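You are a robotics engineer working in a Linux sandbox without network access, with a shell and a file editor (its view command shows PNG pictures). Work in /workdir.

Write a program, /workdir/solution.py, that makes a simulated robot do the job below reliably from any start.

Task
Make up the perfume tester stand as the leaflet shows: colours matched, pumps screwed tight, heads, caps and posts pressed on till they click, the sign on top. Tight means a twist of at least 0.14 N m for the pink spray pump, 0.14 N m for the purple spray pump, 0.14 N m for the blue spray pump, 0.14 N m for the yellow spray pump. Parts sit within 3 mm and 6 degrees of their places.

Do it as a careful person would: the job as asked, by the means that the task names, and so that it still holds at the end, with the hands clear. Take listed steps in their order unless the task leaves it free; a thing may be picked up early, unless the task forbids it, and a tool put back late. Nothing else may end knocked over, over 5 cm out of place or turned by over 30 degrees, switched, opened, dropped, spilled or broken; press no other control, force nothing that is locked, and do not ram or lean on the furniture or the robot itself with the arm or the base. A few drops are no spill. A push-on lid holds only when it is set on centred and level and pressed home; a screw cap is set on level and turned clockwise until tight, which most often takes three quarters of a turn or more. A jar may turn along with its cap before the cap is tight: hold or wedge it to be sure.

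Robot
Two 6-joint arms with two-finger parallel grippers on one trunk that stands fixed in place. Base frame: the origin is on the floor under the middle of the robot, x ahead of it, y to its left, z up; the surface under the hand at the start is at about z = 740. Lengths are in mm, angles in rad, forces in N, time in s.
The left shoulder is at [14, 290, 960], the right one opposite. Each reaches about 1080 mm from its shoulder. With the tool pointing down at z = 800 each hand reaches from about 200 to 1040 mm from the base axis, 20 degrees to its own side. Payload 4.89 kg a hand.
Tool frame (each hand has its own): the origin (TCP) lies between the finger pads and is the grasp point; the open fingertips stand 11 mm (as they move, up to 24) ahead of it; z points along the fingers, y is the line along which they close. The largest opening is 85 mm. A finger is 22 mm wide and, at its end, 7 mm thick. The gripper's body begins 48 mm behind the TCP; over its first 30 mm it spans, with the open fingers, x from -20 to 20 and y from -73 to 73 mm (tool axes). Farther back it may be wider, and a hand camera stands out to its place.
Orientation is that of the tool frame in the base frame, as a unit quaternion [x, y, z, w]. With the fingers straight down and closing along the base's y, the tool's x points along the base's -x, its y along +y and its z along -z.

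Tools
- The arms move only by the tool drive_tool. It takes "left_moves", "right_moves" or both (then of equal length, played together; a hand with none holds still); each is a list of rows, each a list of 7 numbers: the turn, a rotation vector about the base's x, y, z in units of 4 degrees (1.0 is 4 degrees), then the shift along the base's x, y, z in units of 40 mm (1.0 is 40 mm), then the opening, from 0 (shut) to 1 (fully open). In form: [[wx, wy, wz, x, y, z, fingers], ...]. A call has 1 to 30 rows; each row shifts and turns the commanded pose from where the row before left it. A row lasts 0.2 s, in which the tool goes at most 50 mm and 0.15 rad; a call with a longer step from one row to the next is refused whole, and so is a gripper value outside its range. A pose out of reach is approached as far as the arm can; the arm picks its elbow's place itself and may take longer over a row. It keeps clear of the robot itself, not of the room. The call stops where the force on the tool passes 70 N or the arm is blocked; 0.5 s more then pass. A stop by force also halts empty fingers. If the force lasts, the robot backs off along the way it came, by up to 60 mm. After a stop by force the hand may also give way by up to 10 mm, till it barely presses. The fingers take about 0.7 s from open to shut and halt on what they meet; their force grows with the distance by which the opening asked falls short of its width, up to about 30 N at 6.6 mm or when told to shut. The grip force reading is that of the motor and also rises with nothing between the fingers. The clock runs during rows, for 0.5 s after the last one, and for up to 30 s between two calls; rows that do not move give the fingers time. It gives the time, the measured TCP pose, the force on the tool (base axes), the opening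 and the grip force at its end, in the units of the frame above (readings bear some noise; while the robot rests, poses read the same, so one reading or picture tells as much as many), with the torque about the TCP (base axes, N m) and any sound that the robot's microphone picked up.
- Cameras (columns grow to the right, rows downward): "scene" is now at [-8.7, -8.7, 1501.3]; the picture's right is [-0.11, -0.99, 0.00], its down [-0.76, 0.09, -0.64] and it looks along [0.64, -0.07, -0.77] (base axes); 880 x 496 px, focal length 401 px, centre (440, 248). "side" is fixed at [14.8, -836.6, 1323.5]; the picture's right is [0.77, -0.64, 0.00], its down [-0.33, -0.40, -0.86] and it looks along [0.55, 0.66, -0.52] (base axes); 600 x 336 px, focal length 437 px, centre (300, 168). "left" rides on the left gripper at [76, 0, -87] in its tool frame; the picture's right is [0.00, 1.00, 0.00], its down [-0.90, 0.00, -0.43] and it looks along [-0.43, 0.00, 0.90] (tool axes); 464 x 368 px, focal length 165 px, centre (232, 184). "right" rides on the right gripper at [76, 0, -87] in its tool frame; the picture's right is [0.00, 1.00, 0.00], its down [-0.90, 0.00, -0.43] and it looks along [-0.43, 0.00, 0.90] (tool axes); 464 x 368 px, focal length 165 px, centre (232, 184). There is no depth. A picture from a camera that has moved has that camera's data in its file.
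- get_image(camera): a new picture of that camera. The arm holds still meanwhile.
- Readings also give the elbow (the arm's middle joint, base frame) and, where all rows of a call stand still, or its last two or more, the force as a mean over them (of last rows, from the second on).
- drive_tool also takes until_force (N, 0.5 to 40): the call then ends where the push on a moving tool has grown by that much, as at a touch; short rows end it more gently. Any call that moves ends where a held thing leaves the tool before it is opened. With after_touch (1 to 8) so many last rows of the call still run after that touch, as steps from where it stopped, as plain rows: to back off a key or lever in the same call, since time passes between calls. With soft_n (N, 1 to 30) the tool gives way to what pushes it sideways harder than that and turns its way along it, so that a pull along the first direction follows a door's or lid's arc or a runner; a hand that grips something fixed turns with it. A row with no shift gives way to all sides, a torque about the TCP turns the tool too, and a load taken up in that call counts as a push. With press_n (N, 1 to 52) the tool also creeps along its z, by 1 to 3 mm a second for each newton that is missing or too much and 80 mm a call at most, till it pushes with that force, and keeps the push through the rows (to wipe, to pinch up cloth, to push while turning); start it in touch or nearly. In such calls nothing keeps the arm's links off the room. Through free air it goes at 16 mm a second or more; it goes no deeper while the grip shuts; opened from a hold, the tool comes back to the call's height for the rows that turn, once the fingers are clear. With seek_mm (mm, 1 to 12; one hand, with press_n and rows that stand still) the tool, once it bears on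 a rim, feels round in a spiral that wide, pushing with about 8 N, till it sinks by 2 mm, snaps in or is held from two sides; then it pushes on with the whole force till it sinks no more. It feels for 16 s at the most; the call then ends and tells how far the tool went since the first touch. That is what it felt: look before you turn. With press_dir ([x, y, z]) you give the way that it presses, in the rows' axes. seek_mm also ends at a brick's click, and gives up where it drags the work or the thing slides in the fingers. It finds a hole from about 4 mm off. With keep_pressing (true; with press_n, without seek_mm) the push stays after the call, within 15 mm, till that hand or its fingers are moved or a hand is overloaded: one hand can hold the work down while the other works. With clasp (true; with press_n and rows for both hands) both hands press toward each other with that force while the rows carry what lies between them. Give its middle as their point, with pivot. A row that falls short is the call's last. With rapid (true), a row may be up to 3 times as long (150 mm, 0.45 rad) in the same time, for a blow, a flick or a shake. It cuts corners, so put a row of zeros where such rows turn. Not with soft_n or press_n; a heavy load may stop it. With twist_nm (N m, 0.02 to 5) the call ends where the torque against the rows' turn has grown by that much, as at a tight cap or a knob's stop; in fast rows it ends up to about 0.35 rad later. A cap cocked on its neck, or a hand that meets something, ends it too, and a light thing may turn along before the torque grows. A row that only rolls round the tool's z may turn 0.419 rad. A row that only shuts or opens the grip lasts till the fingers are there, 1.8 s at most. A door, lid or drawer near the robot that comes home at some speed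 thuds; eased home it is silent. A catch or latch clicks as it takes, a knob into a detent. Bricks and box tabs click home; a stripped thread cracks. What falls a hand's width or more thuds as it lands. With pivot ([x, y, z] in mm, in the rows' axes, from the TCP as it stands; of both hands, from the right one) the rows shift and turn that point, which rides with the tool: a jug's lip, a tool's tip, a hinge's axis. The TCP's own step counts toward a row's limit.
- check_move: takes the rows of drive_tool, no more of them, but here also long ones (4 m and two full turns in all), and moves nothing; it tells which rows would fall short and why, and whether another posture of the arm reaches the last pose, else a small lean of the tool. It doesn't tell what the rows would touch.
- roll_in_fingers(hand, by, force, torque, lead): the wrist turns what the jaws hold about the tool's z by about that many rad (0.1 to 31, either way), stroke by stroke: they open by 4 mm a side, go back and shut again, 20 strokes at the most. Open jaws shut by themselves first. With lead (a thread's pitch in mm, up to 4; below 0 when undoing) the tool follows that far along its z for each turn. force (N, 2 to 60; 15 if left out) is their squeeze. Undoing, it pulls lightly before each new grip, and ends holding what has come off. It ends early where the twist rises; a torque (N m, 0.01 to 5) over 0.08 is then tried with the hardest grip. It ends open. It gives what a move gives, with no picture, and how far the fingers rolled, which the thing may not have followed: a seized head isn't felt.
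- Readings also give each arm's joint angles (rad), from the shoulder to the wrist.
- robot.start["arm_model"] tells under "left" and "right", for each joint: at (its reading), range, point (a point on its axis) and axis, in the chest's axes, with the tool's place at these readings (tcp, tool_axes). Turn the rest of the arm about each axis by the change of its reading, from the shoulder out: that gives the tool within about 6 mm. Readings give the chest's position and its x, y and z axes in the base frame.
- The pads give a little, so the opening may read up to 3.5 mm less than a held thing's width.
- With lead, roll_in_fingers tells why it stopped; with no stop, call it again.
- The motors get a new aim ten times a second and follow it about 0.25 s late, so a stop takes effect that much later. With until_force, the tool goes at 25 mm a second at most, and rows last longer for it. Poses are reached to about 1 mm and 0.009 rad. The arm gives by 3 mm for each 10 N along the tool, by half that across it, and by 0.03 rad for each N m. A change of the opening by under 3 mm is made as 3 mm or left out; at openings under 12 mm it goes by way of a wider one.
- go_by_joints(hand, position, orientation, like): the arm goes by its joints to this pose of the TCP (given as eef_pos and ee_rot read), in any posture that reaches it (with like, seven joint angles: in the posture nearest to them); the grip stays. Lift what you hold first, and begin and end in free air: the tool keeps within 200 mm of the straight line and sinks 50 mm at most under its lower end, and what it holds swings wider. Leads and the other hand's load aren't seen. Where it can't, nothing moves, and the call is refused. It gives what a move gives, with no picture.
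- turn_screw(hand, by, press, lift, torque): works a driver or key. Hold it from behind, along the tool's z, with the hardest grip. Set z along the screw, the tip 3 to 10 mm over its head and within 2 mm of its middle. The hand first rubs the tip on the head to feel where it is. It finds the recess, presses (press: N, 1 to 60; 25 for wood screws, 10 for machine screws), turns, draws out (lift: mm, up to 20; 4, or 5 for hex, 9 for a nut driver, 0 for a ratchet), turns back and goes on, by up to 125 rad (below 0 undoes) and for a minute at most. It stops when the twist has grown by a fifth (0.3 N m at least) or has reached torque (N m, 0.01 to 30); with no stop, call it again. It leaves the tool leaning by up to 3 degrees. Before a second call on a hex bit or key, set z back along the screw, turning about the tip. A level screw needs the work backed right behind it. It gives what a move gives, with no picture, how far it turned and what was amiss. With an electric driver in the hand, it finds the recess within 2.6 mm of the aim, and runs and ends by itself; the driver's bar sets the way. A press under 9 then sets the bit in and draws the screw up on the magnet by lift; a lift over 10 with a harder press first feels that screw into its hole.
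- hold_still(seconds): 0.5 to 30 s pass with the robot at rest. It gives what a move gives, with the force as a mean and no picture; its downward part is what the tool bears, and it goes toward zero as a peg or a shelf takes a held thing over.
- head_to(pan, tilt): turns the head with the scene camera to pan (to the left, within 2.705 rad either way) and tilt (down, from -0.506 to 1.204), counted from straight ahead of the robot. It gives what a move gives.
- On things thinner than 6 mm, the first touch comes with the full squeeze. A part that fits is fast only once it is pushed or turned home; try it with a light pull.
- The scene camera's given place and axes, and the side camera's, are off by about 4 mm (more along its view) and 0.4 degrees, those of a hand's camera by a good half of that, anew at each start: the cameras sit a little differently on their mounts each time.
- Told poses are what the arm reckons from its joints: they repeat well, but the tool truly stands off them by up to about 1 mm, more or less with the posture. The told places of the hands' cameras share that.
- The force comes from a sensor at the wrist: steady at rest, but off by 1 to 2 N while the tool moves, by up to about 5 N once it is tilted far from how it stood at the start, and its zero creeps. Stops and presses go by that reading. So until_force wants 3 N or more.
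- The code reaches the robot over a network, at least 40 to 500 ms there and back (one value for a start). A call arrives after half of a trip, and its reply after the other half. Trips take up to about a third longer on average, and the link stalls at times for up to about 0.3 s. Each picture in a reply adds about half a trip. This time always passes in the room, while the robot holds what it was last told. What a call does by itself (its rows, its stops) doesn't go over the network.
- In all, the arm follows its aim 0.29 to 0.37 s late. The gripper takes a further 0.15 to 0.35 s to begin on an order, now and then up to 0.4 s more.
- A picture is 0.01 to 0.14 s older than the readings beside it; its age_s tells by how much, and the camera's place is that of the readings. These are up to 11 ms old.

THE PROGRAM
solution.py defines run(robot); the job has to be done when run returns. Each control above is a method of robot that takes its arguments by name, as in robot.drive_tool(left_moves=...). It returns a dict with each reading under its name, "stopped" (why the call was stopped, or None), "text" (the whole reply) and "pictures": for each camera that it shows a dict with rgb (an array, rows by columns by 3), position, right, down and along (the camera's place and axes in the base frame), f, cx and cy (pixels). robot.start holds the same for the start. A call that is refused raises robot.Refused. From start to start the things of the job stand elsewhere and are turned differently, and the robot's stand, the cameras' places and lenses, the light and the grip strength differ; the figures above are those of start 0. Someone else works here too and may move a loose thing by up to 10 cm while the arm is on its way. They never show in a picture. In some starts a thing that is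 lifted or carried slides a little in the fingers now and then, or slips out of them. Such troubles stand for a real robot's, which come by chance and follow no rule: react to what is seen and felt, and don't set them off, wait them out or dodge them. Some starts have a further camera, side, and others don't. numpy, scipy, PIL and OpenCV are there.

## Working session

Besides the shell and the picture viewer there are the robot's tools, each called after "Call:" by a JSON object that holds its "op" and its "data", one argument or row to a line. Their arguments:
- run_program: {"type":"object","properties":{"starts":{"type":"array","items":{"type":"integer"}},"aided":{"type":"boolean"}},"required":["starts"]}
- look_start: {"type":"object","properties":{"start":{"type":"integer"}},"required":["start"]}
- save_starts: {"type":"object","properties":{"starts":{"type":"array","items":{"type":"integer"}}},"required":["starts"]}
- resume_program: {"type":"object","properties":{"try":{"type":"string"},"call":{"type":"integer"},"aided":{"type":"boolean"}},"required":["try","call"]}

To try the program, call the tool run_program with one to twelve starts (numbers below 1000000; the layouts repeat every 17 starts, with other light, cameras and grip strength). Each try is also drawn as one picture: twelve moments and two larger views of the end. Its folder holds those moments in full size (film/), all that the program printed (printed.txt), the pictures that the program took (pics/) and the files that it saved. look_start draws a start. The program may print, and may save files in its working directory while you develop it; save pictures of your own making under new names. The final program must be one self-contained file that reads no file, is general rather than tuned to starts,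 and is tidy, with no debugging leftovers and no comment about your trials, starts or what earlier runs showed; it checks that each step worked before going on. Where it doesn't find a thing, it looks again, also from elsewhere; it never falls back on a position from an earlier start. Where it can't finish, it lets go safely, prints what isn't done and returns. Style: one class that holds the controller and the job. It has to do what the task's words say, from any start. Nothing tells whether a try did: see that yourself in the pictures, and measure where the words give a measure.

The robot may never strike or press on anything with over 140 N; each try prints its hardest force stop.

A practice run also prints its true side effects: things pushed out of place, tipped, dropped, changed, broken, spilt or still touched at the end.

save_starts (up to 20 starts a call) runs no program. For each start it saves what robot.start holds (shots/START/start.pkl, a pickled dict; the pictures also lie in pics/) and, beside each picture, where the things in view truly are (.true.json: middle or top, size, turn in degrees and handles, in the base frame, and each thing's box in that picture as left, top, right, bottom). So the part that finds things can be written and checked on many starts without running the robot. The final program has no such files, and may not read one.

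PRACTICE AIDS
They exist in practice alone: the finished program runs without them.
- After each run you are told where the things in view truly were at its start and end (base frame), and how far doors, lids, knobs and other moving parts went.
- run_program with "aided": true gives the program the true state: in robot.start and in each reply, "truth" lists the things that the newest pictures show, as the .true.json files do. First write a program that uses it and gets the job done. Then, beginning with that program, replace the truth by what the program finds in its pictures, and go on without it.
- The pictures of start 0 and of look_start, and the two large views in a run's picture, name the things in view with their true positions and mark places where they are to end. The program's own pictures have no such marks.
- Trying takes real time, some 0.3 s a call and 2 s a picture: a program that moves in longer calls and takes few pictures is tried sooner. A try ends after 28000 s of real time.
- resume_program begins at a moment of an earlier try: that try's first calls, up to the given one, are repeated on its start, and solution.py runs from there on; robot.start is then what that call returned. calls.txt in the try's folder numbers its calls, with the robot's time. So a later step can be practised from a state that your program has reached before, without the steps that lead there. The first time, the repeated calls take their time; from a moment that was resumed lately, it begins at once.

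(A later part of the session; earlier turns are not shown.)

```bash
cd /workdir; sed -n 1,420p src/c_job.py
```

```text
from b_sight import *
# ---------------------------------------------------------------- the job

SEATING = {  # in the leaflet's order: heights over the seat at the last look, on the rim and at rest; the spacing of
    # tries on the rim; the force to feel with and the most that a click may take
    "bottle": Record(gap=48, rim=22, rest=0, spacing=2, feel=10, push=0),
    "pump": Record(gap=80, rim=13, rest=10.5, spacing=1.2, feel=4, push=0),
    "head": Record(gap=45, rim=10, rest=5.5, spacing=1.2, feel=4, push=30),
    "cap": Record(gap=45, rim=6, rest=1.5, spacing=1.2, feel=4, push=32),
    "post": Record(gap=42, rim=19.5, rest=2, spacing=1.2, feel=10, push=45),
    "sign": Record(gap=45, rim=24, rest=0, spacing=1.2, feel=6, push=0)}
RESTS = {"bottle": (0, 90), "pump": (90, 77.5), "head": (0, 90, 180), "cap": (0, 90, 180), "post": (90,)}
SYMMETRY = {"bottle": 4, "sign": 2}
LARGE = ("stand", "rack", "block", "sign")
FLAT = (2.5, 2.5, 0, 0, 0, 0.05)
TAPS = np.array(sorted(((x + y % 2 / 2, y * 0.866, 0) for x in range(-4, 5) for y in range(-2, 3)),
                       key=lambda shift: np.hypot(0.8 * shift[0], shift[1]))[:21])
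TWIST = 0.2  # N m, well over what counts as tight
PAD_OFFSET = 0.55  # the middle between the pads lies this far along the tool's y
APPROACH = 45
CLEAR = 0.43  # the share of a thing's edges that has to be seen where its model has them
TRIES = 12


class Job:
    def __init__(self, robot):
        self.robot, self.reading = robot, robot.start
        self.chance = np.random.default_rng(0)
        self.hands = [self.new_hand(name) for name in HANDS]
        self.greys, self.daring, self.clicked = {}, 0, False
        kinds = [(kind, None) for kind in ("leaflet", *LARGE, "post", "post")]
        kinds += itertools.product(("bottle", "pump", "cap", "head"), COLOURS)
        self.things = [Record(name=f"{colour or 'the'} {kind}", kind=kind, colour=colour, shape=shape_of(kind, colour),
                              frame=None, known=False, upset=False, mounted=False, pressed=False, fast=False,
                              done=False, tries=0) for kind, colour in kinds]
        self.stand, self.pockets = self.thing("stand"), {}

    def new_hand(self, name):
        start, joints = self.robot.start, self.robot.start["arm_model"][name]
        real = norm(joints["axis"], axis=1) > 0.5
        points, axes, zero, limits = (np.array(joints[key])[real] for key in ("point", "axis", "at", "range"))
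        chest, tool = pose(start["chest position"]), pose(joints["tcp"])
        chest[:3, :3], tool[:3, :3] = np.transpose(start["chest axes"]), np.transpose(joints["tool_axes"])
        arm = Record(chest=chest, tool=tool, points=points, axes=unit(axes), zero=zero, limits=limits)
        hand = Record(name=name, side=HANDS[name], arm=arm, sag=0.0, twist=np.eye(4), opening=85, parked=False,
                      held=None, load=None, origin=None, goes=0)
        hand.aim = self.tool(hand)
        hand.camera = inv(hand.aim) @ view_of(start["pictures"][name]).told
        return hand

    def all_of(self, kind):
        return [thing for thing in self.things if thing.kind == kind]

    def thing(self, kind, colour=None):
        return next(thing for thing in self.all_of(kind) if thing.colour == colour)

    def around(self, without=()):
        """The things whose places are known, less some."""
        return [thing for thing in self.things if thing.known and all(thing is not other for other in without)]

    def neighbours(self, part, reach):
        """The loose parts that come within reach of a part, the nearest first."""
        tree = cKDTree(placed(part.frame, part.shape.skin))
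        gaps = [(tree.query(placed(thing.frame, thing.shape.skin))[0].min(), thing)
                for thing in self.around([part]) if thing.kind in SEATING and not thing.mounted]
        return [thing for gap, thing in sorted(gaps, key=lambda one: one[0]) if gap < reach]

    def column(self, part):
        """A part, and those of its colour that are on the stand."""
        return [part] + [thing for thing in self.things if thing.mounted and part.colour and thing.colour == part.colour]

    def holder(self, part):
        return next((hand for hand in self.hands if hand.held is part), None)

    def seat_of(self, part):
        """The pose in which a part is to end."""
        if part.kind == "post":
            return self.stand.frame @ pose((*POST_HOLES[part is self.all_of("post")[0]], 30))
        if part.kind == "sign":
            return self.stand.frame @ pose((0, POST_HOLES[0][1], 145.3))
        height = {"bottle": 8, "pump": 80, "head": 108, "cap": 98.7}[part.kind]
        return self.stand.frame @ pose((*self.pockets[part.colour], height))

    def put(self, thing, frame):
        """Notes a thing's pose. What is mounted moves with the stand."""
        if thing is self.stand:
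            for part in self.things:
                if part.mounted:
                    part.frame = frame @ inv(thing.frame) @ part.frame
        thing.frame, thing.known = frame, True

    def lose(self, part):
        part.known = part.mounted = part.pressed = part.fast = part.done = False
        part.upset = True

    # ------------------------------------------------------------ moving

    def tool(self, hand):
        turn = Rotation.from_quat(self.reading[hand.name + "_ee_rot"]).as_rotvec()
        return pose(self.reading[hand.name + "_eef_pos"] + UP * hand.sag, turn)

    def width(self, hand):
        return self.reading[hand.name + "_gripper_width"]

    def drive(self, hand, *targets, pace=45, rest=0, **options):
        """Moves through poses in straight lines. Tells whether a touch, if one was asked for, ended the move.

        Rows count from the commanded pose, which can't be read. So hand.aim keeps its account, and is drawn
        toward the readings after moves that are long enough for the arm to have followed them closely.
        """
        rows, step = [], np.zeros(3)
        for target in targets:
            step, turn = step_between(hand.aim, target)
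            count = int(np.ceil(max(norm(step) / pace, norm(turn) / 0.14, 1e-3)))
            rows += [np.r_[np.degrees(turn) / 4 / count, step / 40 / count, hand.opening / 85].tolist()] * count
            hand.aim = target
        rows += [[0.0] * 6 + [hand.opening / 85]] * rest
        for first in range(0, len(rows), 30):
            self.reading = self.robot.drive_tool(**{hand.name + "_moves": rows[first:first + 30]}, **options)
            self.clicked |= "snap" in self.reading["text"] or "click" in self.reading["text"]
            if "out of reach" in self.reading["text"]:
                raise RuntimeError("the arm doesn't get there")
            if stopped := self.reading["stopped"]:
                break
        shift, turn = step_between(hand.aim, self.tool(hand))
        if stopped and "as was asked" not in stopped:
            raise RuntimeError(stopped)
        if stopped:
            hand.aim = nudged(hand.aim, unit(step) * (shift @ unit(step)))
        elif norm(step) > 3.5:
            hand.aim = nudged(hand.aim, shift / 2, turn / 2)
        return bool(stopped)

    def set_fingers(self, hand, opening):
        hand.opening = min(opening, 85)
        self.drive(hand, rest=2)

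    def cloud(self, without=()):
        skins = [placed(thing.frame, thing.shape.skin) for thing in self.around(without)]
        return cKDTree(np.vstack([np.zeros((1, 3))] + skins), balanced_tree=False)

    def room(self, tools, skin, without=()):
        """For each tool pose, the least gap from points that ride with it to the things around, up to 30 mm.

        Some slack is taken off for the points far behind the TCP, which stray more.
        """
        gaps = self.cloud(without).query(placed(tools, skin), distance_upper_bound=38)[0]
        return np.minimum((gaps + 0.04 * np.minimum(skin[:, 2], 0)).min(1), 30)

    def skin_of(self, hand):
        """Points on a hand and on what it holds, in the tool frame."""
        skins = [gripper(round(opening)).skin for opening in (self.width(hand), hand.opening)]
        return np.vstack([skins[0], placed(hand.load, hand.held.shape.skin[::4]) if hand.held else skins[1]])

    def strain(self, hand, tools, without=()):
        """For each pose, how awkward it is for the arm: infinite out of reach or if the wrist would hit something."""
        angles, reached = arm_angles(hand.arm, tools)
        joints = arm_chain(hand.arm, angles)[1]
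        wrist = np.stack([drawn_back(tools, 242)[:, :3, 3], joints[:, 4], joints[:, 3],
                          0.75 * joints[:, 3] + 0.25 * joints[:, 2]], 1)
        gaps = np.minimum(self.cloud(without).query(wrist, distance_upper_bound=100)[0], wrist[..., 2] - TABLE).min(1)
        ahead, own_side = np.hstack([wrist, tools[:, None, :3, 3]]).T[:2] * [[[1]], [[hand.side]]]
        free = (np.hypot(ahead - 60, own_side + 420) > 400) & (-380 < own_side) & (own_side < 800)
        cost = (3 * ramp(gaps, 100, 72) + 2 * ramp(abs(angles[:, 5]), 1.8, 3) + 2 * ramp(angles[:, 2], 0.9, 0.3)
                + 4 * ramp(abs(angles[:, 4] - np.pi / 2), 0.8, 1.5) + 2 * ramp(own_side[-1], 0, -400))
        return np.where(reached & (gaps > 72) & free.all(0), cost, np.inf)

    def travel(self, hand, target):
        """Goes to a pose with the other hand out of the way."""
        for other in self.hands:
            if other is not hand and not other.parked:
                self.park(other)
        self.cross(hand, target)

    def cross(self, hand, target):
        """Goes up, across over all things, and down to a pose, turning the way that the joints do."""
        hand.parked, ends = False, np.array([hand.aim, target])
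        angles = arm_angles(hand.arm, ends)[0]
        turns = arm_chain(hand.arm, np.linspace(*angles, 21))[0]
        sweep = 20 * max(norm(step_between(*pair)[1]) for pair in zip(turns, turns[1:]))
        count = 2 + int(max(norm(step_between(*ends)[0]) / 44, sweep / 0.135))
        path, line = arm_chain(hand.arm, np.linspace(*angles, count))[0], np.linspace(*ends[:, :3, 3], count)
        floor = TABLE + (100 if all(post.known or self.holder(post) for post in self.all_of("post")) else 200)
        skin = self.skin_of(hand)
        for height in np.arange(floor, 1200, 20):
            path[:, :3, 3] = np.maximum(line, (-np.inf, -np.inf, height))
            if placed(path, skin)[..., 2].min() > floor and self.room(path, skin).min() > 25:
                break
        self.drive(hand, *path, target, rest=1)
        if norm(step_between(self.tool(hand), target)[0]) > 2:
            hand.aim = self.tool(hand)
            self.drive(hand, target, rest=1)

    def park(self, hand):
        self.cross(hand, nudged(DOWN, (330, 600 * hand.side, 1080), UP * 0.5 * hand.side))
        hand.parked = True

    # ------------------------------------------------------------ seeing

    def look(self, hand=None):
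        """A picture from a hand's camera or, without a hand, from the head's."""
        name = hand.name if hand else "scene"
        view = view_of(self.robot.get_image(camera=name)["pictures"][name])
        view.hand = hand
        wipe(view)
        if hand:
            self.align(view)
            view.tool = nudged(view.told @ inv(hand.camera), UP * hand.sag)
            draw(view, gripper(round(self.width(hand))), view.tool)
            view.hand_depth = view.depth
            if hand.held:
                hand.held.frame = view.tool @ hand.load
        grey, greys = table_colour(view), self.greys.setdefault(name, [])
        if grey is not None:
            greys.append(grey)
        sort_colours(view, np.median(greys, 0) if greys else np.full(3, 90.0))
        return view

    def align(self, view):
        if view.hand:
            view.frame = nudged(view.told @ view.hand.twist, UP * view.hand.sag)

    def compose(self, views, without=()):
        """Enters all known and held things in the views, less some."""
        held = [hand.held for hand in self.hands if hand.held and all(hand.held is not other for other in without)]
        for view in views:
            wipe(view)
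            for thing in self.around(without) + held:
                draw(view, thing.shape, thing.frame)

    def rests(self, thing, upset):
        """The ways in which a thing may rest on the table. Unless it was upset, only the first is expected."""
        frames = np.array([pitched(angle) for angle in RESTS.get(thing.kind, [0])[:None if upset else 1]])
        return nudged(frames, np.outer(TABLE - bottom_of(thing.shape, frames), UP))

    def upheld(self, thing, frames):
        """The poses, those over the stand raised on to its top."""
        if not (thing.upset and self.stand.known):
            return frames
        middles = placed(inv(self.stand.frame) @ frames, thing.shape.middle)[:, 0]
        levels = TABLE + 30 * (abs(middles[:, :2]) < (145, 66)).all(1)
        return nudged(frames, np.outer(levels - bottom_of(thing.shape, frames), UP))

    def berths(self, thing):
        """The poses that a thing would have in the holes of its holder."""
        kind, holes, top = {"pump": ("rack", RACK_HOLES, 64), "post": ("block", BLOCK_HOLES, 25.5)}.get(
            thing.kind, (None, None, None))
        if kind and self.thing(kind).known:
            return self.thing(kind).frame @ pose([(*hole, top) for hole in holes])
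        return []

    def search(self, thing, views, reach=np.inf):
        """The pose of a thing that fits the views' colours best, within reach of its last place, and its match."""
        rests = self.rests(thing, thing.upset)
        if thing.upset:
            rests = np.vstack([rests, nudged(rests, UP * 30)])
        frames = guesses_for(views, thing.shape, rests, self.chance)
        allowed = (abs(frames[:, :2, 3] - (700, 0)) < (420, 750)).all(1)
        allowed &= abs(self.upheld(thing, frames) - frames)[:, 2, 3] < 1
        if thing.kind == "leaflet":
            allowed &= frames[:, 0, 0] > 0.9
        if thing.frame is not None:
            allowed &= norm(frames[:, :2, 3] - thing.frame[:2, 3], axis=1) < reach
        match, stride = matcher(views, thing.shape), np.ptp(thing.shape.corners, axis=0).max() / 12 + 2
        found = [(None, -1)]
        if allowed.any():
            found.append(climb(match, thing.shape, frames[allowed][:1500], self.chance, stride))
        if len(berths := self.berths(thing)):
            frame, score = climb(match, thing.shape, berths, self.chance, 2)
            found.append((frame, score + 0.1))
        return max(found, key=lambda one: one[1])

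    def spot(self, things, views, reach=np.inf):
        """Finds things that look alike. Each order is tried, as the first one found takes its pixels from the rest."""
        trials = []
        for order in itertools.permutations(things):
            trial, copies = [], [copy.copy(view) for view in views]
            for view in copies:
                view.depth, view.spent = view.depth.copy(), copy.deepcopy(view.spent)
            for thing in order:
                frame, score = self.search(thing, copies, reach)
                if score > 0.12:
                    trial.append((thing, frame, score))
                    for view in copies:
                        draw(view, thing.shape, frame)
            trials.append(trial)
        for thing, frame, _ in max(trials, key=lambda trial: sum(score for *_, score in trial)):
            self.put(thing, frame)
            if thing.kind in LARGE:
                self.measure(thing, [view for view in views if view.hand], (4, 4, 0, 0, 0, 0.05))
            for view in views:
                draw(view, thing.shape, thing.frame)

    def spot_missing(self, views, reach=np.inf):
        """Searches the views for the things whose places aren't known, but for those that may have fallen over."""
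        self.compose(views)
        for thing in self.things[1:]:
            if not (thing.known or thing.upset or self.holder(thing)):
                twins = [self.thing("cap", thing.colour)] if thing.kind == "pump" else []
                self.spot([thing] + [twin for twin in twins if not (twin.known or twin.upset or self.holder(twin))],
                          [view for view in views if view.hand or thing.kind in LARGE], reach)

    def measure(self, thing, views, spread):
        """Corrects a thing's pose by its edges in views composed without it. Gives the share of edge confirmed."""
        change, support = fit_body(views, [thing], spread, pose(thing.frame[:3, 3]))
        if support > 0.35:
            self.put(thing, change @ thing.frame)
        return support

    def best_fit(self, part, views, starts, pivot=None):
        """Fits a part by its edges in views composed without it. Each start is a pose, its spread and a bonus.

        Gives the best pose, with the share of edge confirmed and the match of the colours there.
        """
        match, fits = matcher(views, part.shape), []
        for frame, spread, bonus in starts:
            change, support = fit_body(views, [Record(shape=part.shape, frame=frame)], spread,
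                                       pose(placed(frame, part.shape.middle)[0]) if pivot is None else pivot)
            colour = match((change @ frame)[None])[0][0]
            fits.append(Record(frame=change @ frame, support=support, colour=colour, merit=bonus + support + 0.3 * colour))
        return max(fits, key=lambda fit: fit.merit)

    def refresh(self, view):
        """Notes which loose things have left their places, as far as the view shows, and looks for them nearby."""
        self.compose([view])
        for thing in self.around([self.thing("leaflet")]):
            (score,), (share,) = matcher([view], thing.shape, drawn=True)(thing.frame[None])
            if share > 0.45 and score < -0.6 and not thing.mounted:
                thing.known = False
        self.spot_missing([view], 130)

    def sweep(self, hand, stations):
        """Pictures from the stations or from a little above them, as far as the hand gets there."""
        views = []
        for tool in stations:
            tools = pose(np.outer(np.arange(6) * 25, UP)) @ tool
            usable = np.isfinite(self.strain(hand, tools)) & (self.room(tools, self.skin_of(hand)) > 25)
            if usable.any():
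                self.travel(hand, tools[usable][0])
                views.append(self.look(hand))
        return views

    def survey(self, shift=(0, 0, 0)):
        """Pictures of the whole table."""
        views = []
        for hand, lanes in zip(self.hands, ((400, 80), (-560, -250))):
            places = [(x, lanes[0], 990) for x in (500, 680, 860)] + [(x, lanes[1], 990) for x in (860, 680, 500)]
            views += self.sweep(hand, pose(np.add(places, shift)) @ DOWN)
        return views

    def circle_round(self, place, z):
        """Pictures of a place from all sides."""
        centre = np.clip(place[:2], (400, -680), (920, 600))
        stations = pose((*centre, z)) @ spun(np.radians([-135, -45, 45, 135])) @ pose((-90, 0, 0)) @ DOWN
        return self.sweep(self.hands[int(place[1] < -50)], stations)

    def calibrate(self, hand):
        """Finds how the camera truly sits on the hand, and the hand's error in height, from views of the stand."""
        stand, (x, y) = self.stand, self.stand.frame[:2, 3]
        bearing = np.arctan2(y - 420 * hand.side, x - 60) + 0.2 * hand.side
        sides = (-135, 0, 20), (-45, 0, 20), (-45, 35, 80), (45, 35, 80), (45, 0, 20), (135, 0, 20)
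        views = self.sweep(hand, [pose((x, y, 950), UP * (bearing + np.radians(yaw))) @ pose((out, 0, 0))
                                  @ pitched(180 + lean) for yaw, lean, out in sides])
        self.compose(views, [stand])
        self.put(stand, climb(matcher(views, stand.shape), stand.shape, stand.frame[None], self.chance, 5)[0])

        def scenes(numbers):
            frame = nudged(stand.frame, numbers[6:9], UP * numbers[9])
            return [(view, stand.shape, inv(view.frame @ pose(numbers[:3], numbers[3:6])) @ frame) for view in views]

        numbers, support = fit_edges(scenes, (4, 4, 6, 0.01, 0.01, 0.01, 4, 4, 2, 0.02), (5, 4, 3, 2, 1.5, 1.5))
        if len(views) < 2 or support < 0.6:
            raise RuntimeError("the stand isn't seen clearly")
        hand.twist, hand.sag = hand.twist @ pose(numbers[:3], numbers[3:6]), hand.sag - numbers[8]
        hand.aim = nudged(hand.aim, -UP * numbers[8])
        self.put(stand, nudged(stand.frame, numbers[6:9] * (1, 1, 0), UP * numbers[9]))
        return views

    def read_tags(self, views):
        """Gives each colour the pocket with its tag."""
        votes, tags = 0.0, placed(self.stand.frame, np.c_[TAGS, np.full(len(TAGS), 30)])
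        for view in views:
            pixels, inside = lookup(view, placed(inv(view.frame), tags))
            votes += np.array([view.maps[colour][pixels] * inside for colour in COLOURS], float)
        order = max(itertools.permutations(range(len(TAGS))), key=lambda order: np.trace(votes[:, order]))
        self.pockets = {colour: POCKETS[index] for colour, index in zip(COLOURS, order)}

    def get_bearings(self, shift):
        """Finds the stand, checks the cameras against it, and finds all else."""
        for thing in self.things:
            thing.known, thing.frame = False, None
        for hand in self.hands:
            self.park(hand)
        views = [self.look()]
        self.spot([self.thing("leaflet")], views)
        views += self.survey((shift, shift, 0))
        self.compose(views)
        self.spot([self.stand], views)
        if not self.stand.known:
            raise RuntimeError("the stand isn't found")
        close = [view for hand in self.hands[::-1] for view in self.calibrate(hand)]
        for view in views + close:
            self.align(view)
        self.read_tags(close)
        self.spot_missing(views + close[::3])

    def locate(self, thing):
        """Looks for a thing that isn't where it was: first around its last place, then over the whole table."""
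        for shift in (None, (0, 0, 0), (60, 110, 20))[thing.frame is None:]:
            views = self.survey(shift) if shift else self.circle_round(thing.frame[:3, 3], 960)
            self.spot_missing(views, np.inf if shift else 300)
            if thing is self.stand:
                if thing.known:
                    return
                continue
            if not thing.known:
                thing.upset = True
                if self.on_seat(thing, views):
                    return
                self.spot([thing], views)
```

```bash
cd /workdir; sed -n 420,830p src/c_job.py
```

```text
                self.spot([thing], views)
            if thing.known and self.examine(thing):
                return
        raise RuntimeError("it isn't found")

    def fit_on_seat(self, part, views, seat):
        """Fits a part that is thought to be on a seat, at whatever height. Gives None if it isn't there."""
        self.compose(views, [part])
        heights = np.arange(0, SEATING[part.kind].rim + 3, 3)
        fit = self.best_fit(part, views, [(nudged(seat, UP * height), (0.5, 0.5, 1.5, 0, 0, 0.01), -height / 400)
                                          for height in heights])
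        return fit.frame if min(fit.support, fit.merit) > CLEAR + 0.05 else None

    def on_seat(self, part, views):
        """Tells whether a lost part has come to rest on its seat, and notes it if so."""
        if (frame := self.fit_on_seat(part, views, self.seat_of(part))) is not None:
            part.frame, part.known, part.mounted, part.upset = frame, True, True, False
        return part.mounted

    def examine(self, part):
        """Finds from close by how a part rests, which may be askew. Tells whether it is truly there."""
        shape, middle = part.shape, placed(part.frame, part.shape.middle)[0]
        views = self.circle_round(middle, middle[2] + 125)
        self.compose(views, [part])
        match, frames = matcher(views, shape), [part.frame]
        for rest in spins(24) @ self.rests(part, True)[:, None]:
            rest = nudged(rest, (middle - placed(rest, shape.middle)[:, 0]) * (1, 1, 0))
            frames.append(climb(match, shape, self.upheld(part, rest), self.chance, 4)[0])
        frames += [pose(place) @ spun(np.pi) @ pose(-place) @ frame for frame in frames if abs(frame[2, 2]) < 0.5
                   for place in placed(frame, shape.middle)]
        fit = self.best_fit(part, views, [(frame, spread, bonus + 0.04 * (frame[2, 2] > 0.9)) for frame in frames
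                                          for spread, bonus in ((FLAT, 0), ((3, 3, 3, 0.15, 0.15, 0.1), -0.08))])
        part.frame, part.known = fit.frame, min(fit.support, fit.merit) > CLEAR
        return part.known

    # ------------------------------------------------------------ grasping

    def best_tool(self, tools, opening, without, hands):
        """For each hand, the least cost among the poses, for reach and for room on the way in, and its number."""
        shape, costs = gripper(round(opening)), np.full((len(hands), len(tools)), np.inf)
        usable = np.flatnonzero((tools[:, 2, 2] < 0.1) & (abs(tools[:, 2, 1]) < 0.52))
        usable = usable[bottom_of(shape, tools[usable]) > TABLE + 2]
        gaps = np.full(len(usable), np.inf)
        for back in (0, 20, APPROACH, 70, 100):
            gaps = np.minimum(gaps, self.room(drawn_back(tools[usable], back), shape.skin, without))
            usable, gaps = usable[gaps > 2.5], gaps[gaps > 2.5]
            if not len(usable):
                break
        else:
            both = np.vstack([tools[usable], drawn_back(tools[usable], 100)])
            costs[:, usable] = [self.strain(hand, both, without).reshape(2, -1).max(0) for hand in hands]
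            costs[:, usable] += 6 * ramp(gaps, 9, 2.5) + 2 * ramp(gaps, 22, 9) + 8 * abs(tools[usable, 2, 1])
        costs += self.daring * self.chance.random(costs.shape)
        return costs.min(1), costs.argmin(1)

    def turned(self, part, frames):
        """The poses together with those that look the same for this part."""
        return (np.reshape(frames, (-1, 1, 4, 4)) @ spins(SYMMETRY.get(part.kind, 24))).reshape(-1, 4, 4)

    def plan(self, errands, direct, least=np.inf):
        """The cheapest way to take a part to its seat or, if not direct, to a spare place; None if none costs less.

        Each errand is a part, all of one kind, and the pose that it is taken from.
        """
        best, goals_of = None, self.seat_of if direct else self.spare_places
        errands = [(part, frame, self.turned(part, goals_of(part))) for part, frame in errands]
        for hold, (part, frame, goals) in itertools.product(holds_for(errands[0][0].kind), errands):
            if least < hold.cost + 1 + part.tries or direct and not hold.seats:
                continue
            grasps, opening = self.turned(part, frame) @ hold.tool, hold.width + 8
            costs, picks = self.best_tool(grasps, opening, [part], self.hands)
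            costs += hold.cost + part.tries + self.daring * self.chance.random()
            costs += [0.7 * hand.parked for hand in self.hands]
            if costs.min() < least:
                costs += self.best_tool(goals @ hold.tool, opening, self.column(part), self.hands)[0]
            if costs.min() < least:
                least, index = costs.min(), costs.argmin()
                best = Record(cost=least, direct=direct, part=part, frame=frame, hand=self.hands[index], hold=hold,
                              grasp=grasps[picks[index]])
        return best

    def spare_places(self, part):
        """Some poses in which a part could rest on the table, clear of all else."""
        rests = self.rests(part, True)[int(part.kind == "pump"):2]
        frames = (pose(self.chance.uniform((500, -400, 0), (850, 400, 0), (300, 3)))
                  @ spun(self.chance.uniform(0, 2 * np.pi, 300)) @ rests[np.arange(300) % len(rests)])
        gaps = self.cloud([part]).query(placed(frames, part.shape.skin[::10]))[0].min(1)
        return frames[np.argsort(-np.minimum(gaps, 60), kind="stable")[:16]]

    def sight(self, part, hand):
        """Measures a loose part and its neighbours from close by. Tells whether it is still about where it was."""
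        view, before = self.look(hand), part.frame
        self.compose([view], [part])
        coloured = climb(matcher([view], part.shape), part.shape, before[None], self.chance, 3.5)[0]
        fit = self.best_fit(part, [view], [(before, FLAT, 0.1), (coloured, FLAT, 0)])
        part.known = fit.support > 0.3 and fit.colour > -0.35 and fit.support + fit.colour > 0.3
        if part.known:
            part.frame = fit.frame
        self.refresh(view)
        for other in self.neighbours(part, 40):
            self.compose([view], [other])
            self.measure(other, [view], FLAT)
        return part.known and norm(part.frame[:3, 3] - before[:3, 3]) < 10

    def fetch(self, plan):
        """Takes a part as planned, looking twice on the way in, and lifts it."""
        part, hand, hold = plan.part, plan.hand, plan.hold
        hand.opening = hold.width + 8
        self.travel(hand, drawn_back(plan.grasp, 100))
        for legs in ([(90, 10), (30, 5)], [(25, 5), (5, 5), (0, 2)]):
            if not self.sight(part, hand):
                raise RuntimeError("it has moved")
            grasps = part.frame @ spins(SYMMETRY.get(part.kind, 720)) @ hold.tool
            grasp = grasps[np.argmax((grasps[:, :3, :3] * plan.grasp[:3, :3]).sum((1, 2)))]
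            if self.room(drawn_back(grasp, np.arange(0, 90, 15)), self.skin_of(hand), [part]).min() < 1.2:
                raise RuntimeError("something is in the way")
            for back, pace in legs:
                if self.drive(hand, drawn_back(grasp, back), pace=pace, rest=1, until_force=5) and back:
                    self.lose(part)
                    raise RuntimeError("the fingers met something")
        self.set_fingers(hand, 0)
        if not -4 < self.width(hand) - hold.width < 1.5:
            self.lose(part)
            raise RuntimeError("the fingers missed it")
        shift, turn = step_between(np.eye(4), inv(self.tool(hand)) @ grasp)
        hand.load = pose((shift[0], PAD_OFFSET, shift[2]), turn * (0, 1, 0)) @ inv(hold.tool)
        hand.held, hand.origin, part.known = part, self.tool(hand) @ hand.load, False
        hand.goes = 2 * plan.direct
        self.measure_load(hand, self.look(hand), carried=False)
        self.drive(hand, nudged(hand.aim, UP * 30), pace=10)

    def measure_load(self, hand, view, carried=True):
        """Finds how the held part sits in the fingers, where it may have slid down. Tells whether that is clear."""
        part, pivot = hand.held, view.tool @ pose(UP * 15)
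        if self.width(hand) < 2:
            raise RuntimeError("it has slipped out")
        level = unit(np.cross(pivot[:3, 1], UP))
        pivot[:3, :3] = np.transpose([level, pivot[:3, 1], np.cross(level, pivot[:3, 1])])
        starts = [(part.frame, (0.3 if carried else 1, 0.3, 0.4, 0.003, 0.003, 0.003), 0.06)]
        starts += [(nudged(part.frame, -UP * slide), (0.3, 0.3, 1.5, 0.003, 0.005, 0.003), -slide / 1000)
                   for slide in range(3, 39 * carried, 3)]
        self.compose([view], [part])
        fit = self.best_fit(part, [view], starts, pivot)
        if fit.support > CLEAR:
            part.frame, hand.load = fit.frame, inv(view.tool) @ fit.frame
        return fit.support > CLEAR or fit.colour > 0.3

    def goal_for(self, hand, goal):
        """The goal, turned as the held part allows so that it is handiest; or None if it can't be reached."""
        goals = self.turned(hand.held, goal)
        (cost,), (index,) = self.best_tool(goals @ inv(hand.load), self.width(hand) + 8, self.column(hand.held), [hand])
        return goals[index] if np.isfinite(cost) else None

    def release(self, hand):
        """Lets go of what the hand holds, and draws back."""
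        if hand.held:
            self.put(hand.held, self.tool(hand) @ hand.load)
        hand.held = None
        if not hand.opening:
            self.set_fingers(hand, round(self.width(hand)) + 9)
        self.drive(hand, drawn_back(hand.aim, APPROACH), pace=15, rest=1)

    def set_down(self, hand):
        """Puts the held part down where it is handy to take anew or, failing that, back where it was."""
        part = hand.held
        goals = [self.goal_for(hand, place) for _ in range(2) for place in self.spare_places(part)]
        goals = [goal for goal in goals if goal is not None][:12] or [hand.origin]
        onward = self.plan([(part, goal) for goal in goals], True)
        goal = onward.frame if onward else goals[0]
        self.travel(hand, nudged(goal, UP * 60) @ inv(hand.load))
        self.measure_load(hand, self.look(hand))
        for height, pace in ((50, 10), (10, 5), (-4, 1.5)):
            if self.drive(hand, nudged(goal, UP * height) @ inv(hand.load), pace=pace, until_force=4):
                break
        self.release(hand)
        part.frame, part.upset = goal, True

    # ------------------------------------------------------------ assembling

    def sight_seat(self, view, part):
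        """Measures the stand, and what a part goes on to, from close by. Gives the part's seat."""
        self.compose([view], [self.stand])
        if self.measure(self.stand, [view], (1.5, 1.5, 0, 0, 0, 0.005)) < CLEAR:
            self.stand.known = False
            raise RuntimeError("the stand isn't where it was")
        kinds = {"pump": ["bottle"], "head": ["pump"], "cap": ["pump", "head"]}.get(part.kind, [])
        below, seat = [self.thing(kind, part.colour) for kind in kinds], self.seat_of(part)
        self.compose([view], below)
        change, support = fit_body([view], below, (0.6, 0.6, 0, 0, 0, 0), pose(seat[:3, 3]))
        if below and support < 0.3 and not part.mounted:
            self.lose(below[-1])
            raise RuntimeError(f"the {below[-1].kind} isn't there")
        return change @ seat if support > 0.35 else seat

    def height(self, hand, seat):
        """How high the held part is over a seat."""
        return (self.tool(hand) @ hand.load - seat)[2, 3]

    def lower(self, hand, seat):
        """Lowers the held part toward a seat until it rests on something. Gives its height over the seat."""
        seating, start = SEATING[hand.held.kind], self.height(hand, seat)
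        near = seating.rim + 3
        legs = [(start - 4, 4, 4), (near, 4, seating.feel)] if start > near + 8 else [(near, 4, 4)]
        for height, pace, force in legs + [(seating.rest - 4, 1.2, seating.feel)]:
            if self.drive(hand, nudged(seat, UP * height) @ inv(hand.load), pace=pace, rest=1, until_force=force):
                break
        return self.height(hand, seat)

    def feel_in(self, hand, seat):
        """Lowers the held part into a seat. Where it stops on the rim, it is lifted and tried a little to the side."""
        seating, heights = SEATING[hand.held.kind], []
        inside = (seating.rim + seating.rest) / 2
        shifts = TAPS * seating.spacing + 0.3 * min(self.daring, 1) * self.chance.uniform(-1, 1, 3) * (1, 1, 0)
        for shift in shifts:
            heights.append(self.lower(hand, seat @ pose(shift)))
            if not inside < heights[-1] < seating.rim + 6:
                break
            self.drive(hand, nudged(hand.aim, UP * (seating.rim + 7 - heights[-1])))
        else:
            heights.append(self.lower(hand, seat @ pose(shifts[np.argmin(heights)])))
        if heights[-1] > max(inside, seating.rest + 5):
            raise RuntimeError("it doesn't go in")
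        return heights[-1]

    def insert(self, hand, seat):
        """Sets the held part on its seat, pushes it on if it is to click, and lets go."""
        part, seating = hand.held, SEATING[hand.held.kind]
        spin, self.clicked = inv(self.seat_of(part)) @ seat, False
        hand.goes -= 1
        self.travel(hand, nudged(seat, UP * (seating.gap + 10)) @ inv(hand.load))
        for last in (False, True):
            view = self.look(hand)
            if not self.measure_load(hand, view):
                raise RuntimeError("it sits askew in the fingers")
            seat = self.sight_seat(view, part) @ spin
            if not last:
                self.drive(hand, nudged(seat, UP * seating.gap) @ inv(hand.load), rest=1)
        height = self.feel_in(hand, seat)
        if seating.push:
            self.push(hand, height + 1, seating.push)
        part.mounted, part.upset = True, False
        part.fast = self.clicked if seating.push else part.kind != "pump"
        self.release(hand)
        part.frame = nudged(self.seat_of(part) @ spin, UP * seating.rest * (not part.fast))

    def push(self, hand, depth, force):
        """Pushes down until it clicks, the force is reached or the depth is used up. Tells whether it clicked."""
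        start = hand.aim
        for step in np.arange(3, depth + force / 2.3, 3):
            if self.clicked or self.reading[hand.name + "_ft_force"][2] > force:
                break
            self.drive(hand, nudged(start, UP * -step), pace=1)
        self.drive(hand, nudged(hand.aim, UP * max(self.tool(hand)[2, 3] - hand.aim[2, 3], 0)))
        return self.clicked

    def inspect(self, part, hand):
        """Checks by sight that a part is on its seat. Gives the seat, and the part's height over it."""
        view = self.look(hand)
        seat = self.sight_seat(view, part)
        if (frame := self.fit_on_seat(part, [view], seat)) is None:
            self.lose(part)
            raise RuntimeError("it isn't on its seat")
        part.frame = at_height(self.seat_of(part), frame[2, 3])
        return seat, (frame - seat)[2, 3]

    def from_above(self, part, tips, opening):
        """Brings a hand over a mounted part. Gives the hand, and its pose with the tips at that height on the part."""
        holds = spins(24) @ pose(UP * (tips + fingertip(opening))) @ DOWN
        frame = at_height(self.seat_of(part), part.frame[2, 3])
        costs, picks = self.best_tool(frame @ holds, opening, self.column(part), self.hands)
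        if np.isinf(costs).all():
            raise RuntimeError("there is no room over it")
        index = np.argmin(costs + [2 * hand.parked for hand in self.hands])
        hand, hold = self.hands[index], holds[picks[index]]
        hand.opening = opening
        self.travel(hand, drawn_back(frame @ hold, APPROACH))
        seat, height = self.inspect(part, hand)
        tool = nudged(seat, UP * max(height, 0)) @ hold
        self.drive(hand, drawn_back(tool, APPROACH - 15), pace=10, rest=1)
        return hand, tool

    def press(self, part):
        """Presses a part home with the shut fingertips. One that stays down after two full presses is home, too."""
        clicks = SEATING[part.kind].push
        hand, tool = self.from_above(part, part.shape.corners[:, 2].max(), 0)
        self.clicked, down = False, (part.frame - self.seat_of(part))[2, 3] < 1.5
        for back, pace in ((5, 5), (-10, 1.2)):
            if self.drive(hand, drawn_back(tool, back), pace=pace, until_force=5):
                break
        part.fast = self.push(hand, 8, 50 if clicks else 15) or not clicks or part.pressed and down
        part.pressed = True
        self.drive(hand, drawn_back(tool, APPROACH), pace=15, rest=1)
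        return hand

    def screw(self, pump):
        """Turns a pump down until the twist is well over what counts as tight."""
        hand, tool = self.from_above(pump, 4, 42)
        if self.drive(hand, tool, pace=4, rest=1, until_force=6):
            raise RuntimeError("the fingers met something")
        self.set_fingers(hand, 0)
        if abs(self.width(hand) - 28.5) > 3:
            raise RuntimeError("the fingers missed it")
        for _ in range(5):
            self.reading = self.robot.roll_in_fingers(hand=hand.name, by=8, force=30, torque=TWIST, lead=3)
            pump.fast = "torque asked" in (self.reading["stopped"] or "")
            if pump.fast:
                break
        hand.aim = self.tool(hand)
        self.set_fingers(hand, 44)
        self.release(hand)
        return hand

    def finish(self, part, hand=None):
        """Makes a mounted part fast, unless the hand that is still over it has done so, and checks it."""
        if not (part.fast and hand):
            hand = self.screw(part) if part.kind == "pump" else self.press(part)
        if not part.fast:
            raise RuntimeError("it doesn't get fast")
        if self.inspect(part, hand)[1] > 3.5 and not SEATING[part.kind].push:
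            part.fast = False
            raise RuntimeError("it sits too high")
        part.frame, part.done = self.seat_of(part), True

    def advance(self, part, plan):
        """Takes a part on from the state that it is in. What else is taken or held is put down out of the way."""
        if not self.stand.known:
            return self.locate(self.stand)
        if plan:
            self.fetch(plan)
        hand = next((hand for hand in self.hands if hand.held), None)
        if hand:
            seat = self.goal_for(hand, self.seat_of(part)) if hand.held is part and hand.goes else None
            if seat is None:
                return self.set_down(hand)
            self.insert(hand, seat)
        elif not part.known:
            return self.locate(part)
        elif not part.mounted:
            raise RuntimeError("there is no way to take it")
        self.finish(part, hand)

    def choose(self, parts):
        """The part to work on next and, if something is to be taken, the plan for that.

        A part goes straight to its seat or, if that is awkward, by way of a spare place. If it can't be taken at
        all, a neighbour is moved aside.
        """
        begun = [part for part in parts if self.holder(part)] + [part for part in parts if part.mounted or not part.known]
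        if begun or not self.stand.known or any(hand.held for hand in self.hands):
            return (begun + parts)[0], None
        errands = [(part, part.frame) for part in parts]
        if plan := self.plan(errands, True):
            relay = not plan.part.upset and self.plan([(plan.part, plan.frame)], False, plan.cost - 7)
            return plan.part, relay or plan
        if plan := self.plan(errands, False):
            return plan.part, plan
        part = min(parts, key=lambda part: part.tries)
        plans = (self.plan([(other, other.frame)], False) for other in self.neighbours(part, 70))
        return part, next(filter(None, plans), None)

    def recover(self):
        """After a trouble: notes a lost load, and opens and draws back the empty hands."""
        for hand in self.hands:
            hand.aim = self.tool(hand)
            if hand.held:
                self.drive(hand, rest=3)
            if hand.held and self.width(hand) < 2:
                hand.held.frame = hand.aim @ hand.load
                self.lose(hand.held)
                hand.held = None
            if not (hand.parked or hand.held):
                self.release(hand)

    def attempt(self, name, action, *arguments):
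        """Does something, and gets clear again if it goes wrong. Tells whether it went well."""
        try:
            action(*arguments)
            return True
        except (RuntimeError, self.robot.Refused) as trouble:
            print(f"{name}: {trouble}")
        for _ in range(2):
            with contextlib.suppress(RuntimeError, self.robot.Refused):
                self.recover()
                break
        return False

    def undone(self):
        return [part for kind in SEATING for part in self.all_of(kind) if not part.done]

    def due(self):
        """The parts of the leaflet's first unfinished step that are still worth a try."""
        undone = self.undone()
        return [part for part in undone if part.kind == undone[0].kind and part.tries < TRIES]

    def run(self):
        ready = any(self.attempt("the table", self.get_bearings, shift) for shift in (0, 20, -20))
        while ready and (parts := self.due()):
            self.daring = min(part.tries for part in parts) / 2
            part, plan = self.choose(parts)
            self.attempt(part.name, self.advance, part, plan)
            part.tries += 1
        for hand in self.hands:
            if hand.held:
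                self.attempt(hand.held.name, self.set_down, hand)
            self.attempt("the hands", self.park, hand)
        left = ", ".join(part.name for part in self.undone())
        print(f"Not done: {left}" if left else "The stand is made up.")


def run(robot):
    Job(robot).run()
```

```bash
cd /workdir; cat src/d_dev.py; cat build.py lg.py st.py z.py; ls dev
```

```text
import time as _time, traceback as _tb, pickle as _pk, os as _os, re as _re
np.set_printoptions(precision=2, suppress=True, linewidth=250)
def _s(a):
    if isinstance(a, Record):
        if hasattr(a, 'hold'): return f"plan({a.part.name} {a.hand.name} {'' if a.direct else 'RELAY '}cost={a.cost:.1f} w={a.hold.width} lean={np.degrees(np.arctan2(-a.hold.tool[0,2],-a.hold.tool[2,2])):.0f} at={_s(a.grasp)})"
        if hasattr(a, 'rgb'): return f"v{getattr(a,'n','')}"
        return getattr(a, 'name', 'rec')
    if isinstance(a, np.ndarray) and a.shape == (4, 4): return f"{a[:3,3]}z{a[:3,2]}y{np.degrees(np.arctan2(-a[0,1],a[1,1])):.1f}"
    if isinstance(a, np.ndarray): return str(a) if a.size < 12 else f"arr{a.shape}"
    if isinstance(a, (list, tuple)): return '[' + ','.join(_s(b) for b in a[:6]) + (f'..{len(a)}' if len(a) > 6 else '') + ']'
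    if isinstance(a, float): return f"{a:.2f}"
    return str(a)
_L = Record(depth=0, n=0, calls=0, f=None, job=None, views=[])
def _log(*a):
    print(f"{_L.job.reading['time_s']:6.1f} #{_L.calls}", ' ' * _L.depth + ' '.join(str(b) for b in a), file=_L.f, flush=True)
class _Robot:
    def __init__(s, r): s.r = r; s.start = r.start; s.Refused = r.Refused
    def __getattr__(s, name):
        def call(**k):
            r = getattr(s.r, name)(**k); _L.calls += 1
            if name not in ('get_image', 'check_move'):
                h = k.get('hand') or ('left' if 'left_moves' in k else 'right'); rows = k.get(h + '_moves', [])
                known = ('time_s', 'left_', 'right_', 'chest', 'head pan')
                t = [l for l in r['text'].split('\n') if l and not l.startswith(known)]
                _log('>', name[:5], h[0], len(rows), {a: b for a, b in k.items() if 'moves' not in a and a != 'hand'} or '', r[h + '_eef_pos'], 'F', r[h + '_ft_force'], 'Tz', r[h + '_wrist_torque'][2], 'w', r[h + '_gripper_width'], r[h + '_finger_force'], t or '')
            elif r.get('truth'): _L.truth = r['truth']
            return r
        return call
def _overlay(v, items, name):
    a = cv2.resize(v.rgb[..., ::-1].copy(), None, fx=2, fy=2, interpolation=cv2.INTER_CUBIC)
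    for sh, T in items:
        C = inv(v.frame) @ T; e = edges_in(v, sh, C)
        for q in (pixel_of(v, placed(C, e[:, 0])) + .5) * 2 - .5: cv2.circle(a, tuple(int(u) for u in np.round(q)), 0, (0, 255, 0), -1)
    cv2.imwrite(name, a, [cv2.IMWRITE_JPEG_QUALITY, 88])
def _flush(job):
    for v, held in _L.views[-1:]:
        if v.hand:
            w = copy.copy(v); wipe(w); items = [(t.shape, t.frame) for t in job.around()]
            if held and v.hand.held is held: items.append((held.shape, v.tool @ v.hand.load))
            for it in items: draw(w, *it)
            _overlay(w, items, f'v/{v.n:03d}.jpg')
    _L.views = []
def _trace(name, after=None, quiet=False):
    f = getattr(Job, name)
    def g(self, *a, **k):
        t = _time.process_time(); pre = after(self, a, None, None) if after else None
        if not quiet: _log(name, ' '.join(_s(b) for b in a))
        _L.depth += 1
        try: r = f(self, *a, **k)
        except Exception as e:
            _L.depth -= 1; _log('!!', name, repr(e)); raise
        _L.depth -= 1
        if quiet: _log(name, ' '.join(_s(b) for b in a), '->', _s(r), after(self, a, r, pre) if after else '', f'{_time.process_time()-t:.1f}s')
        return r
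    setattr(Job, name, g)
def _d(A, B): s, w = step_between(A, B); return f"d{s} r{np.degrees(w)}"
for _n in ('get_bearings', 'locate', 'fetch', 'insert', 'release', 'press', 'screw', 'advance', 'recover', 'park', 'from_above', 'set_down', 'lose'):
    if hasattr(Job, _n): _trace(_n)
for _n in ('search', 'push', 'lower', 'sight', 'on_seat'):
    if hasattr(Job, _n): _trace(_n, quiet=True)
def _fr(s, a, r, pre): return a[0].frame if pre is None else _d(pre, a[0].frame) + ' ' + _s(a[0].frame)
_trace('measure', _fr, True); _trace('examine', _fr, True)
def _wrap(name, text):
    f = getattr(Job, name)
    def g(self, *a, **k):
        r = f(self, *a, **k); _log(name, text(self, a, r)); return r
    setattr(Job, name, g)
_wrap('best_fit', lambda s, a, r: f"{a[0].name} {_s(a[1])} sup {r.support:.2f} col {r.colour:.2f} {_d(a[2][0][0], r.frame)}")
_fit_body = fit_body
def fit_body(views, things, spread, pivot):
    r = _fit_body(views, things, spread, pivot)
    if things and spread[0] == 0.6: _log('below', things[0].name, f'sup {r[1]:.2f}')
    return r
_wrap('sight_seat', lambda s, a, r: f"{a[1].name} {(r - s.seat_of(a[1]))[:3, 3]}")
_wrap('inspect', lambda s, a, r: f"{a[0].name} h {r[1]:.2f}")
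_trace('calibrate', lambda s, a, r, pre: 0 if pre is None else f"{_d(np.eye(4), a[0].twist)} sag {a[0].sag:.2f} {_s(s.stand.frame)}", True)
_look, _drive = Job.look, Job.drive
def _look2(self, hand=None):
    v = _look(self, hand); v.n = _L.n; _L.n += 1; _log('look', v.n)
    _L.views.append((v, hand and hand.held))
    _pk.dump(dict(png=cv2.imencode('.png', v.rgb)[1], told=v.told, frame=v.frame, focal=v.focal, centre=v.centre, hand=hand and hand.name, tool=hand and v.tool, width=hand and self.width(hand), held=hand and hand.held and [t is hand.held for t in self.things].index(True), load=hand and hand.load, grey=np.median(self.greys[hand.name if hand else 'scene'] or [np.full(3, 90.0)], 0), things=[(t.kind, t.colour, t.frame, t.known, t.mounted) for t in self.things], truth=getattr(_L, 'truth', None)), open(f'v/{v.n:03d}.pkl', 'wb'))
    return v
def _drive2(self, *a, **k):
    _flush(self); return _drive(self, *a, **k)
Job.look, Job.drive = _look2, _drive2
def run(robot):
    _os.makedirs('v', exist_ok=True); _L.f = open('log.txt', 'w'); t0 = _time.time()
    job = _L.job = Job(_Robot(robot))
    try: job.run()
    except Exception: _log(_tb.format_exc()); print(_tb.format_exc()[-600:])
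    _log('END real', round(_time.time() - t0), 'cpu', round(_time.process_time()))
import sys
parts=[open('/workdir/src/a_geometry.py').read()]
for f in ('b_sight','c_job'): parts.append(open(f'/workdir/src/{f}.py').read().split('\n',1)[1])
if 'final' not in sys.argv:
    parts.append(open('/workdir/src/d_dev.py').read())
    for a in sys.argv[1:]: parts.append(open(a).read())
open('/workdir/solution.py','w').write('\n\n'.join(parts))
import sys,re
# lg.py run from to [drop-regex]
run,a,b=sys.argv[1],int(sys.argv[2]),int(sys.argv[3]); drop=sys.argv[4] if len(sys.argv)>4 else '^$'; keep=sys.argv[5] if len(sys.argv)>5 else '.'
for l in open(f'/workdir/runs/{run}/log.txt'):
    m=re.match(r'\s*[\d.]+ #(\d+)\s+(.*)',l)
    if not m:
        print(l.rstrip()); continue
    if not a<=int(m[1])<=b: continue
    t=m[2]
    t=re.sub(r'"(left|right) joints allow[^"]*"(, )?','',t).replace(' []','')
    t=re.sub(r'stopped in row (\d+) \(\w+ hand\): the force on the tool changed by as much as was asked[^\'"]*',r'TOUCH\1',t)
    t=re.sub(r'z\[ ?-?0\. +-?0\. +-?1\. *\]','',t); t=re.sub(r' +',' ',t).replace('[ ','[').replace(' ]',']'); t=re.sub(r' \d+\.\ds$','',t)
    t=re.sub(r"'stops so far[^']*'(, )?",'',t).replace(' []','').replace("'s line, as far along as the tool got",'')
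    t=t.replace("'until_force': ",'uf').replace('> drive','>'); t=re.sub(r' Tz -?0\.0\d?','',t); t=re.sub(r'(\d)\.(?=[ \]])',r'\1',t); t=re.sub(r'\[v\d+,v\d+,[^\]]*\]','[vs]',t)
    if re.search(drop,t) or not re.search(keep,t): continue
    print(m[1],t[:230])
import sys,re,glob,collections
run=sys.argv[1]; R=collections.defaultdict(list)
for d in sorted(glob.glob(f'/workdir/runs/{run}_start*'),key=lambda d:int(d.split('start')[1])):
    s=d.split('start')[1]; cur=None
    for l in open(d+'/log.txt'):
        if m:=re.search(r'#(\d+) +advance (\w+) (\w+)',l): kind=m[3]; cur=dict(s=s,c=m[1],h=[],x=''); R[kind].append(cur)
        elif cur is None: continue
        elif m:=re.search(r' lower .*-> (\S+)',l): cur['h'].append(float(m[1]))
        elif m:=re.search(r' push .*-> (\S+)',l): cur['x']+='' if m[1]=='True' else 'N'
        elif m:=re.search(r' inspect .* h (\S+)',l): cur['i']=float(m[1])
        elif m:=re.search(r'!! advance',l): cur['x']+='!'
for k,L in R.items():
    print(k.upper(),' '.join((f"[{c['s']}#{c['c']}:"+','.join(f'{h:.0f}' for h in c['h'])+c['x']+']') if len(c['h'])!=1 or c['x'] else f"{c['h'][0]:.1f}" for c in L))
    I=[c['i'] for c in L if 'i' in c]; print('   inspect',min(I,default=0),max(I,default=0))
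import sys; sys.path[:0]=['/workdir']
import cv2; from mont import mont
# z.py cols w h cy run:n,n,n ...
cols,w,h,cy=map(int,sys.argv[1:5]); ims=[]
for a in sys.argv[5:]:
    run,ns=a.split(':')
    for n in ns.split(','):
        im=cv2.imread(f'/workdir/runs/{run}/v/{int(n):03d}.jpg'); im=im[max(2*cy-h//2,0):2*cy+h//2,464-w//2:464+w//2].copy(); cv2.putText(im,f'{run[9:]}:{n}',(3,14),0,.5,(0,255,255),1); ims.append(im)
mont(ims,'/workdir/view/a.png',cols)
__pycache__
basic.py
chk.py
data.py
dims.py
exp.py
held.py
layouts.py
mkstates.py
mock.py
plan2d.py
replay.py
rv.py
show.py
simplan.py
slides.py
state0.pkl
state1.pkl
state10.pkl
state11.pkl
state12.pkl
state2.pkl
state3.pkl
state4.pkl
state5.pkl
state6.pkl
state7.pkl
state8.pkl
state9.pkl
sup.py
t1.py
t2.py
t3.py
t4.py
t5.py
t6.py
tr.py
vis.py
why.py
```

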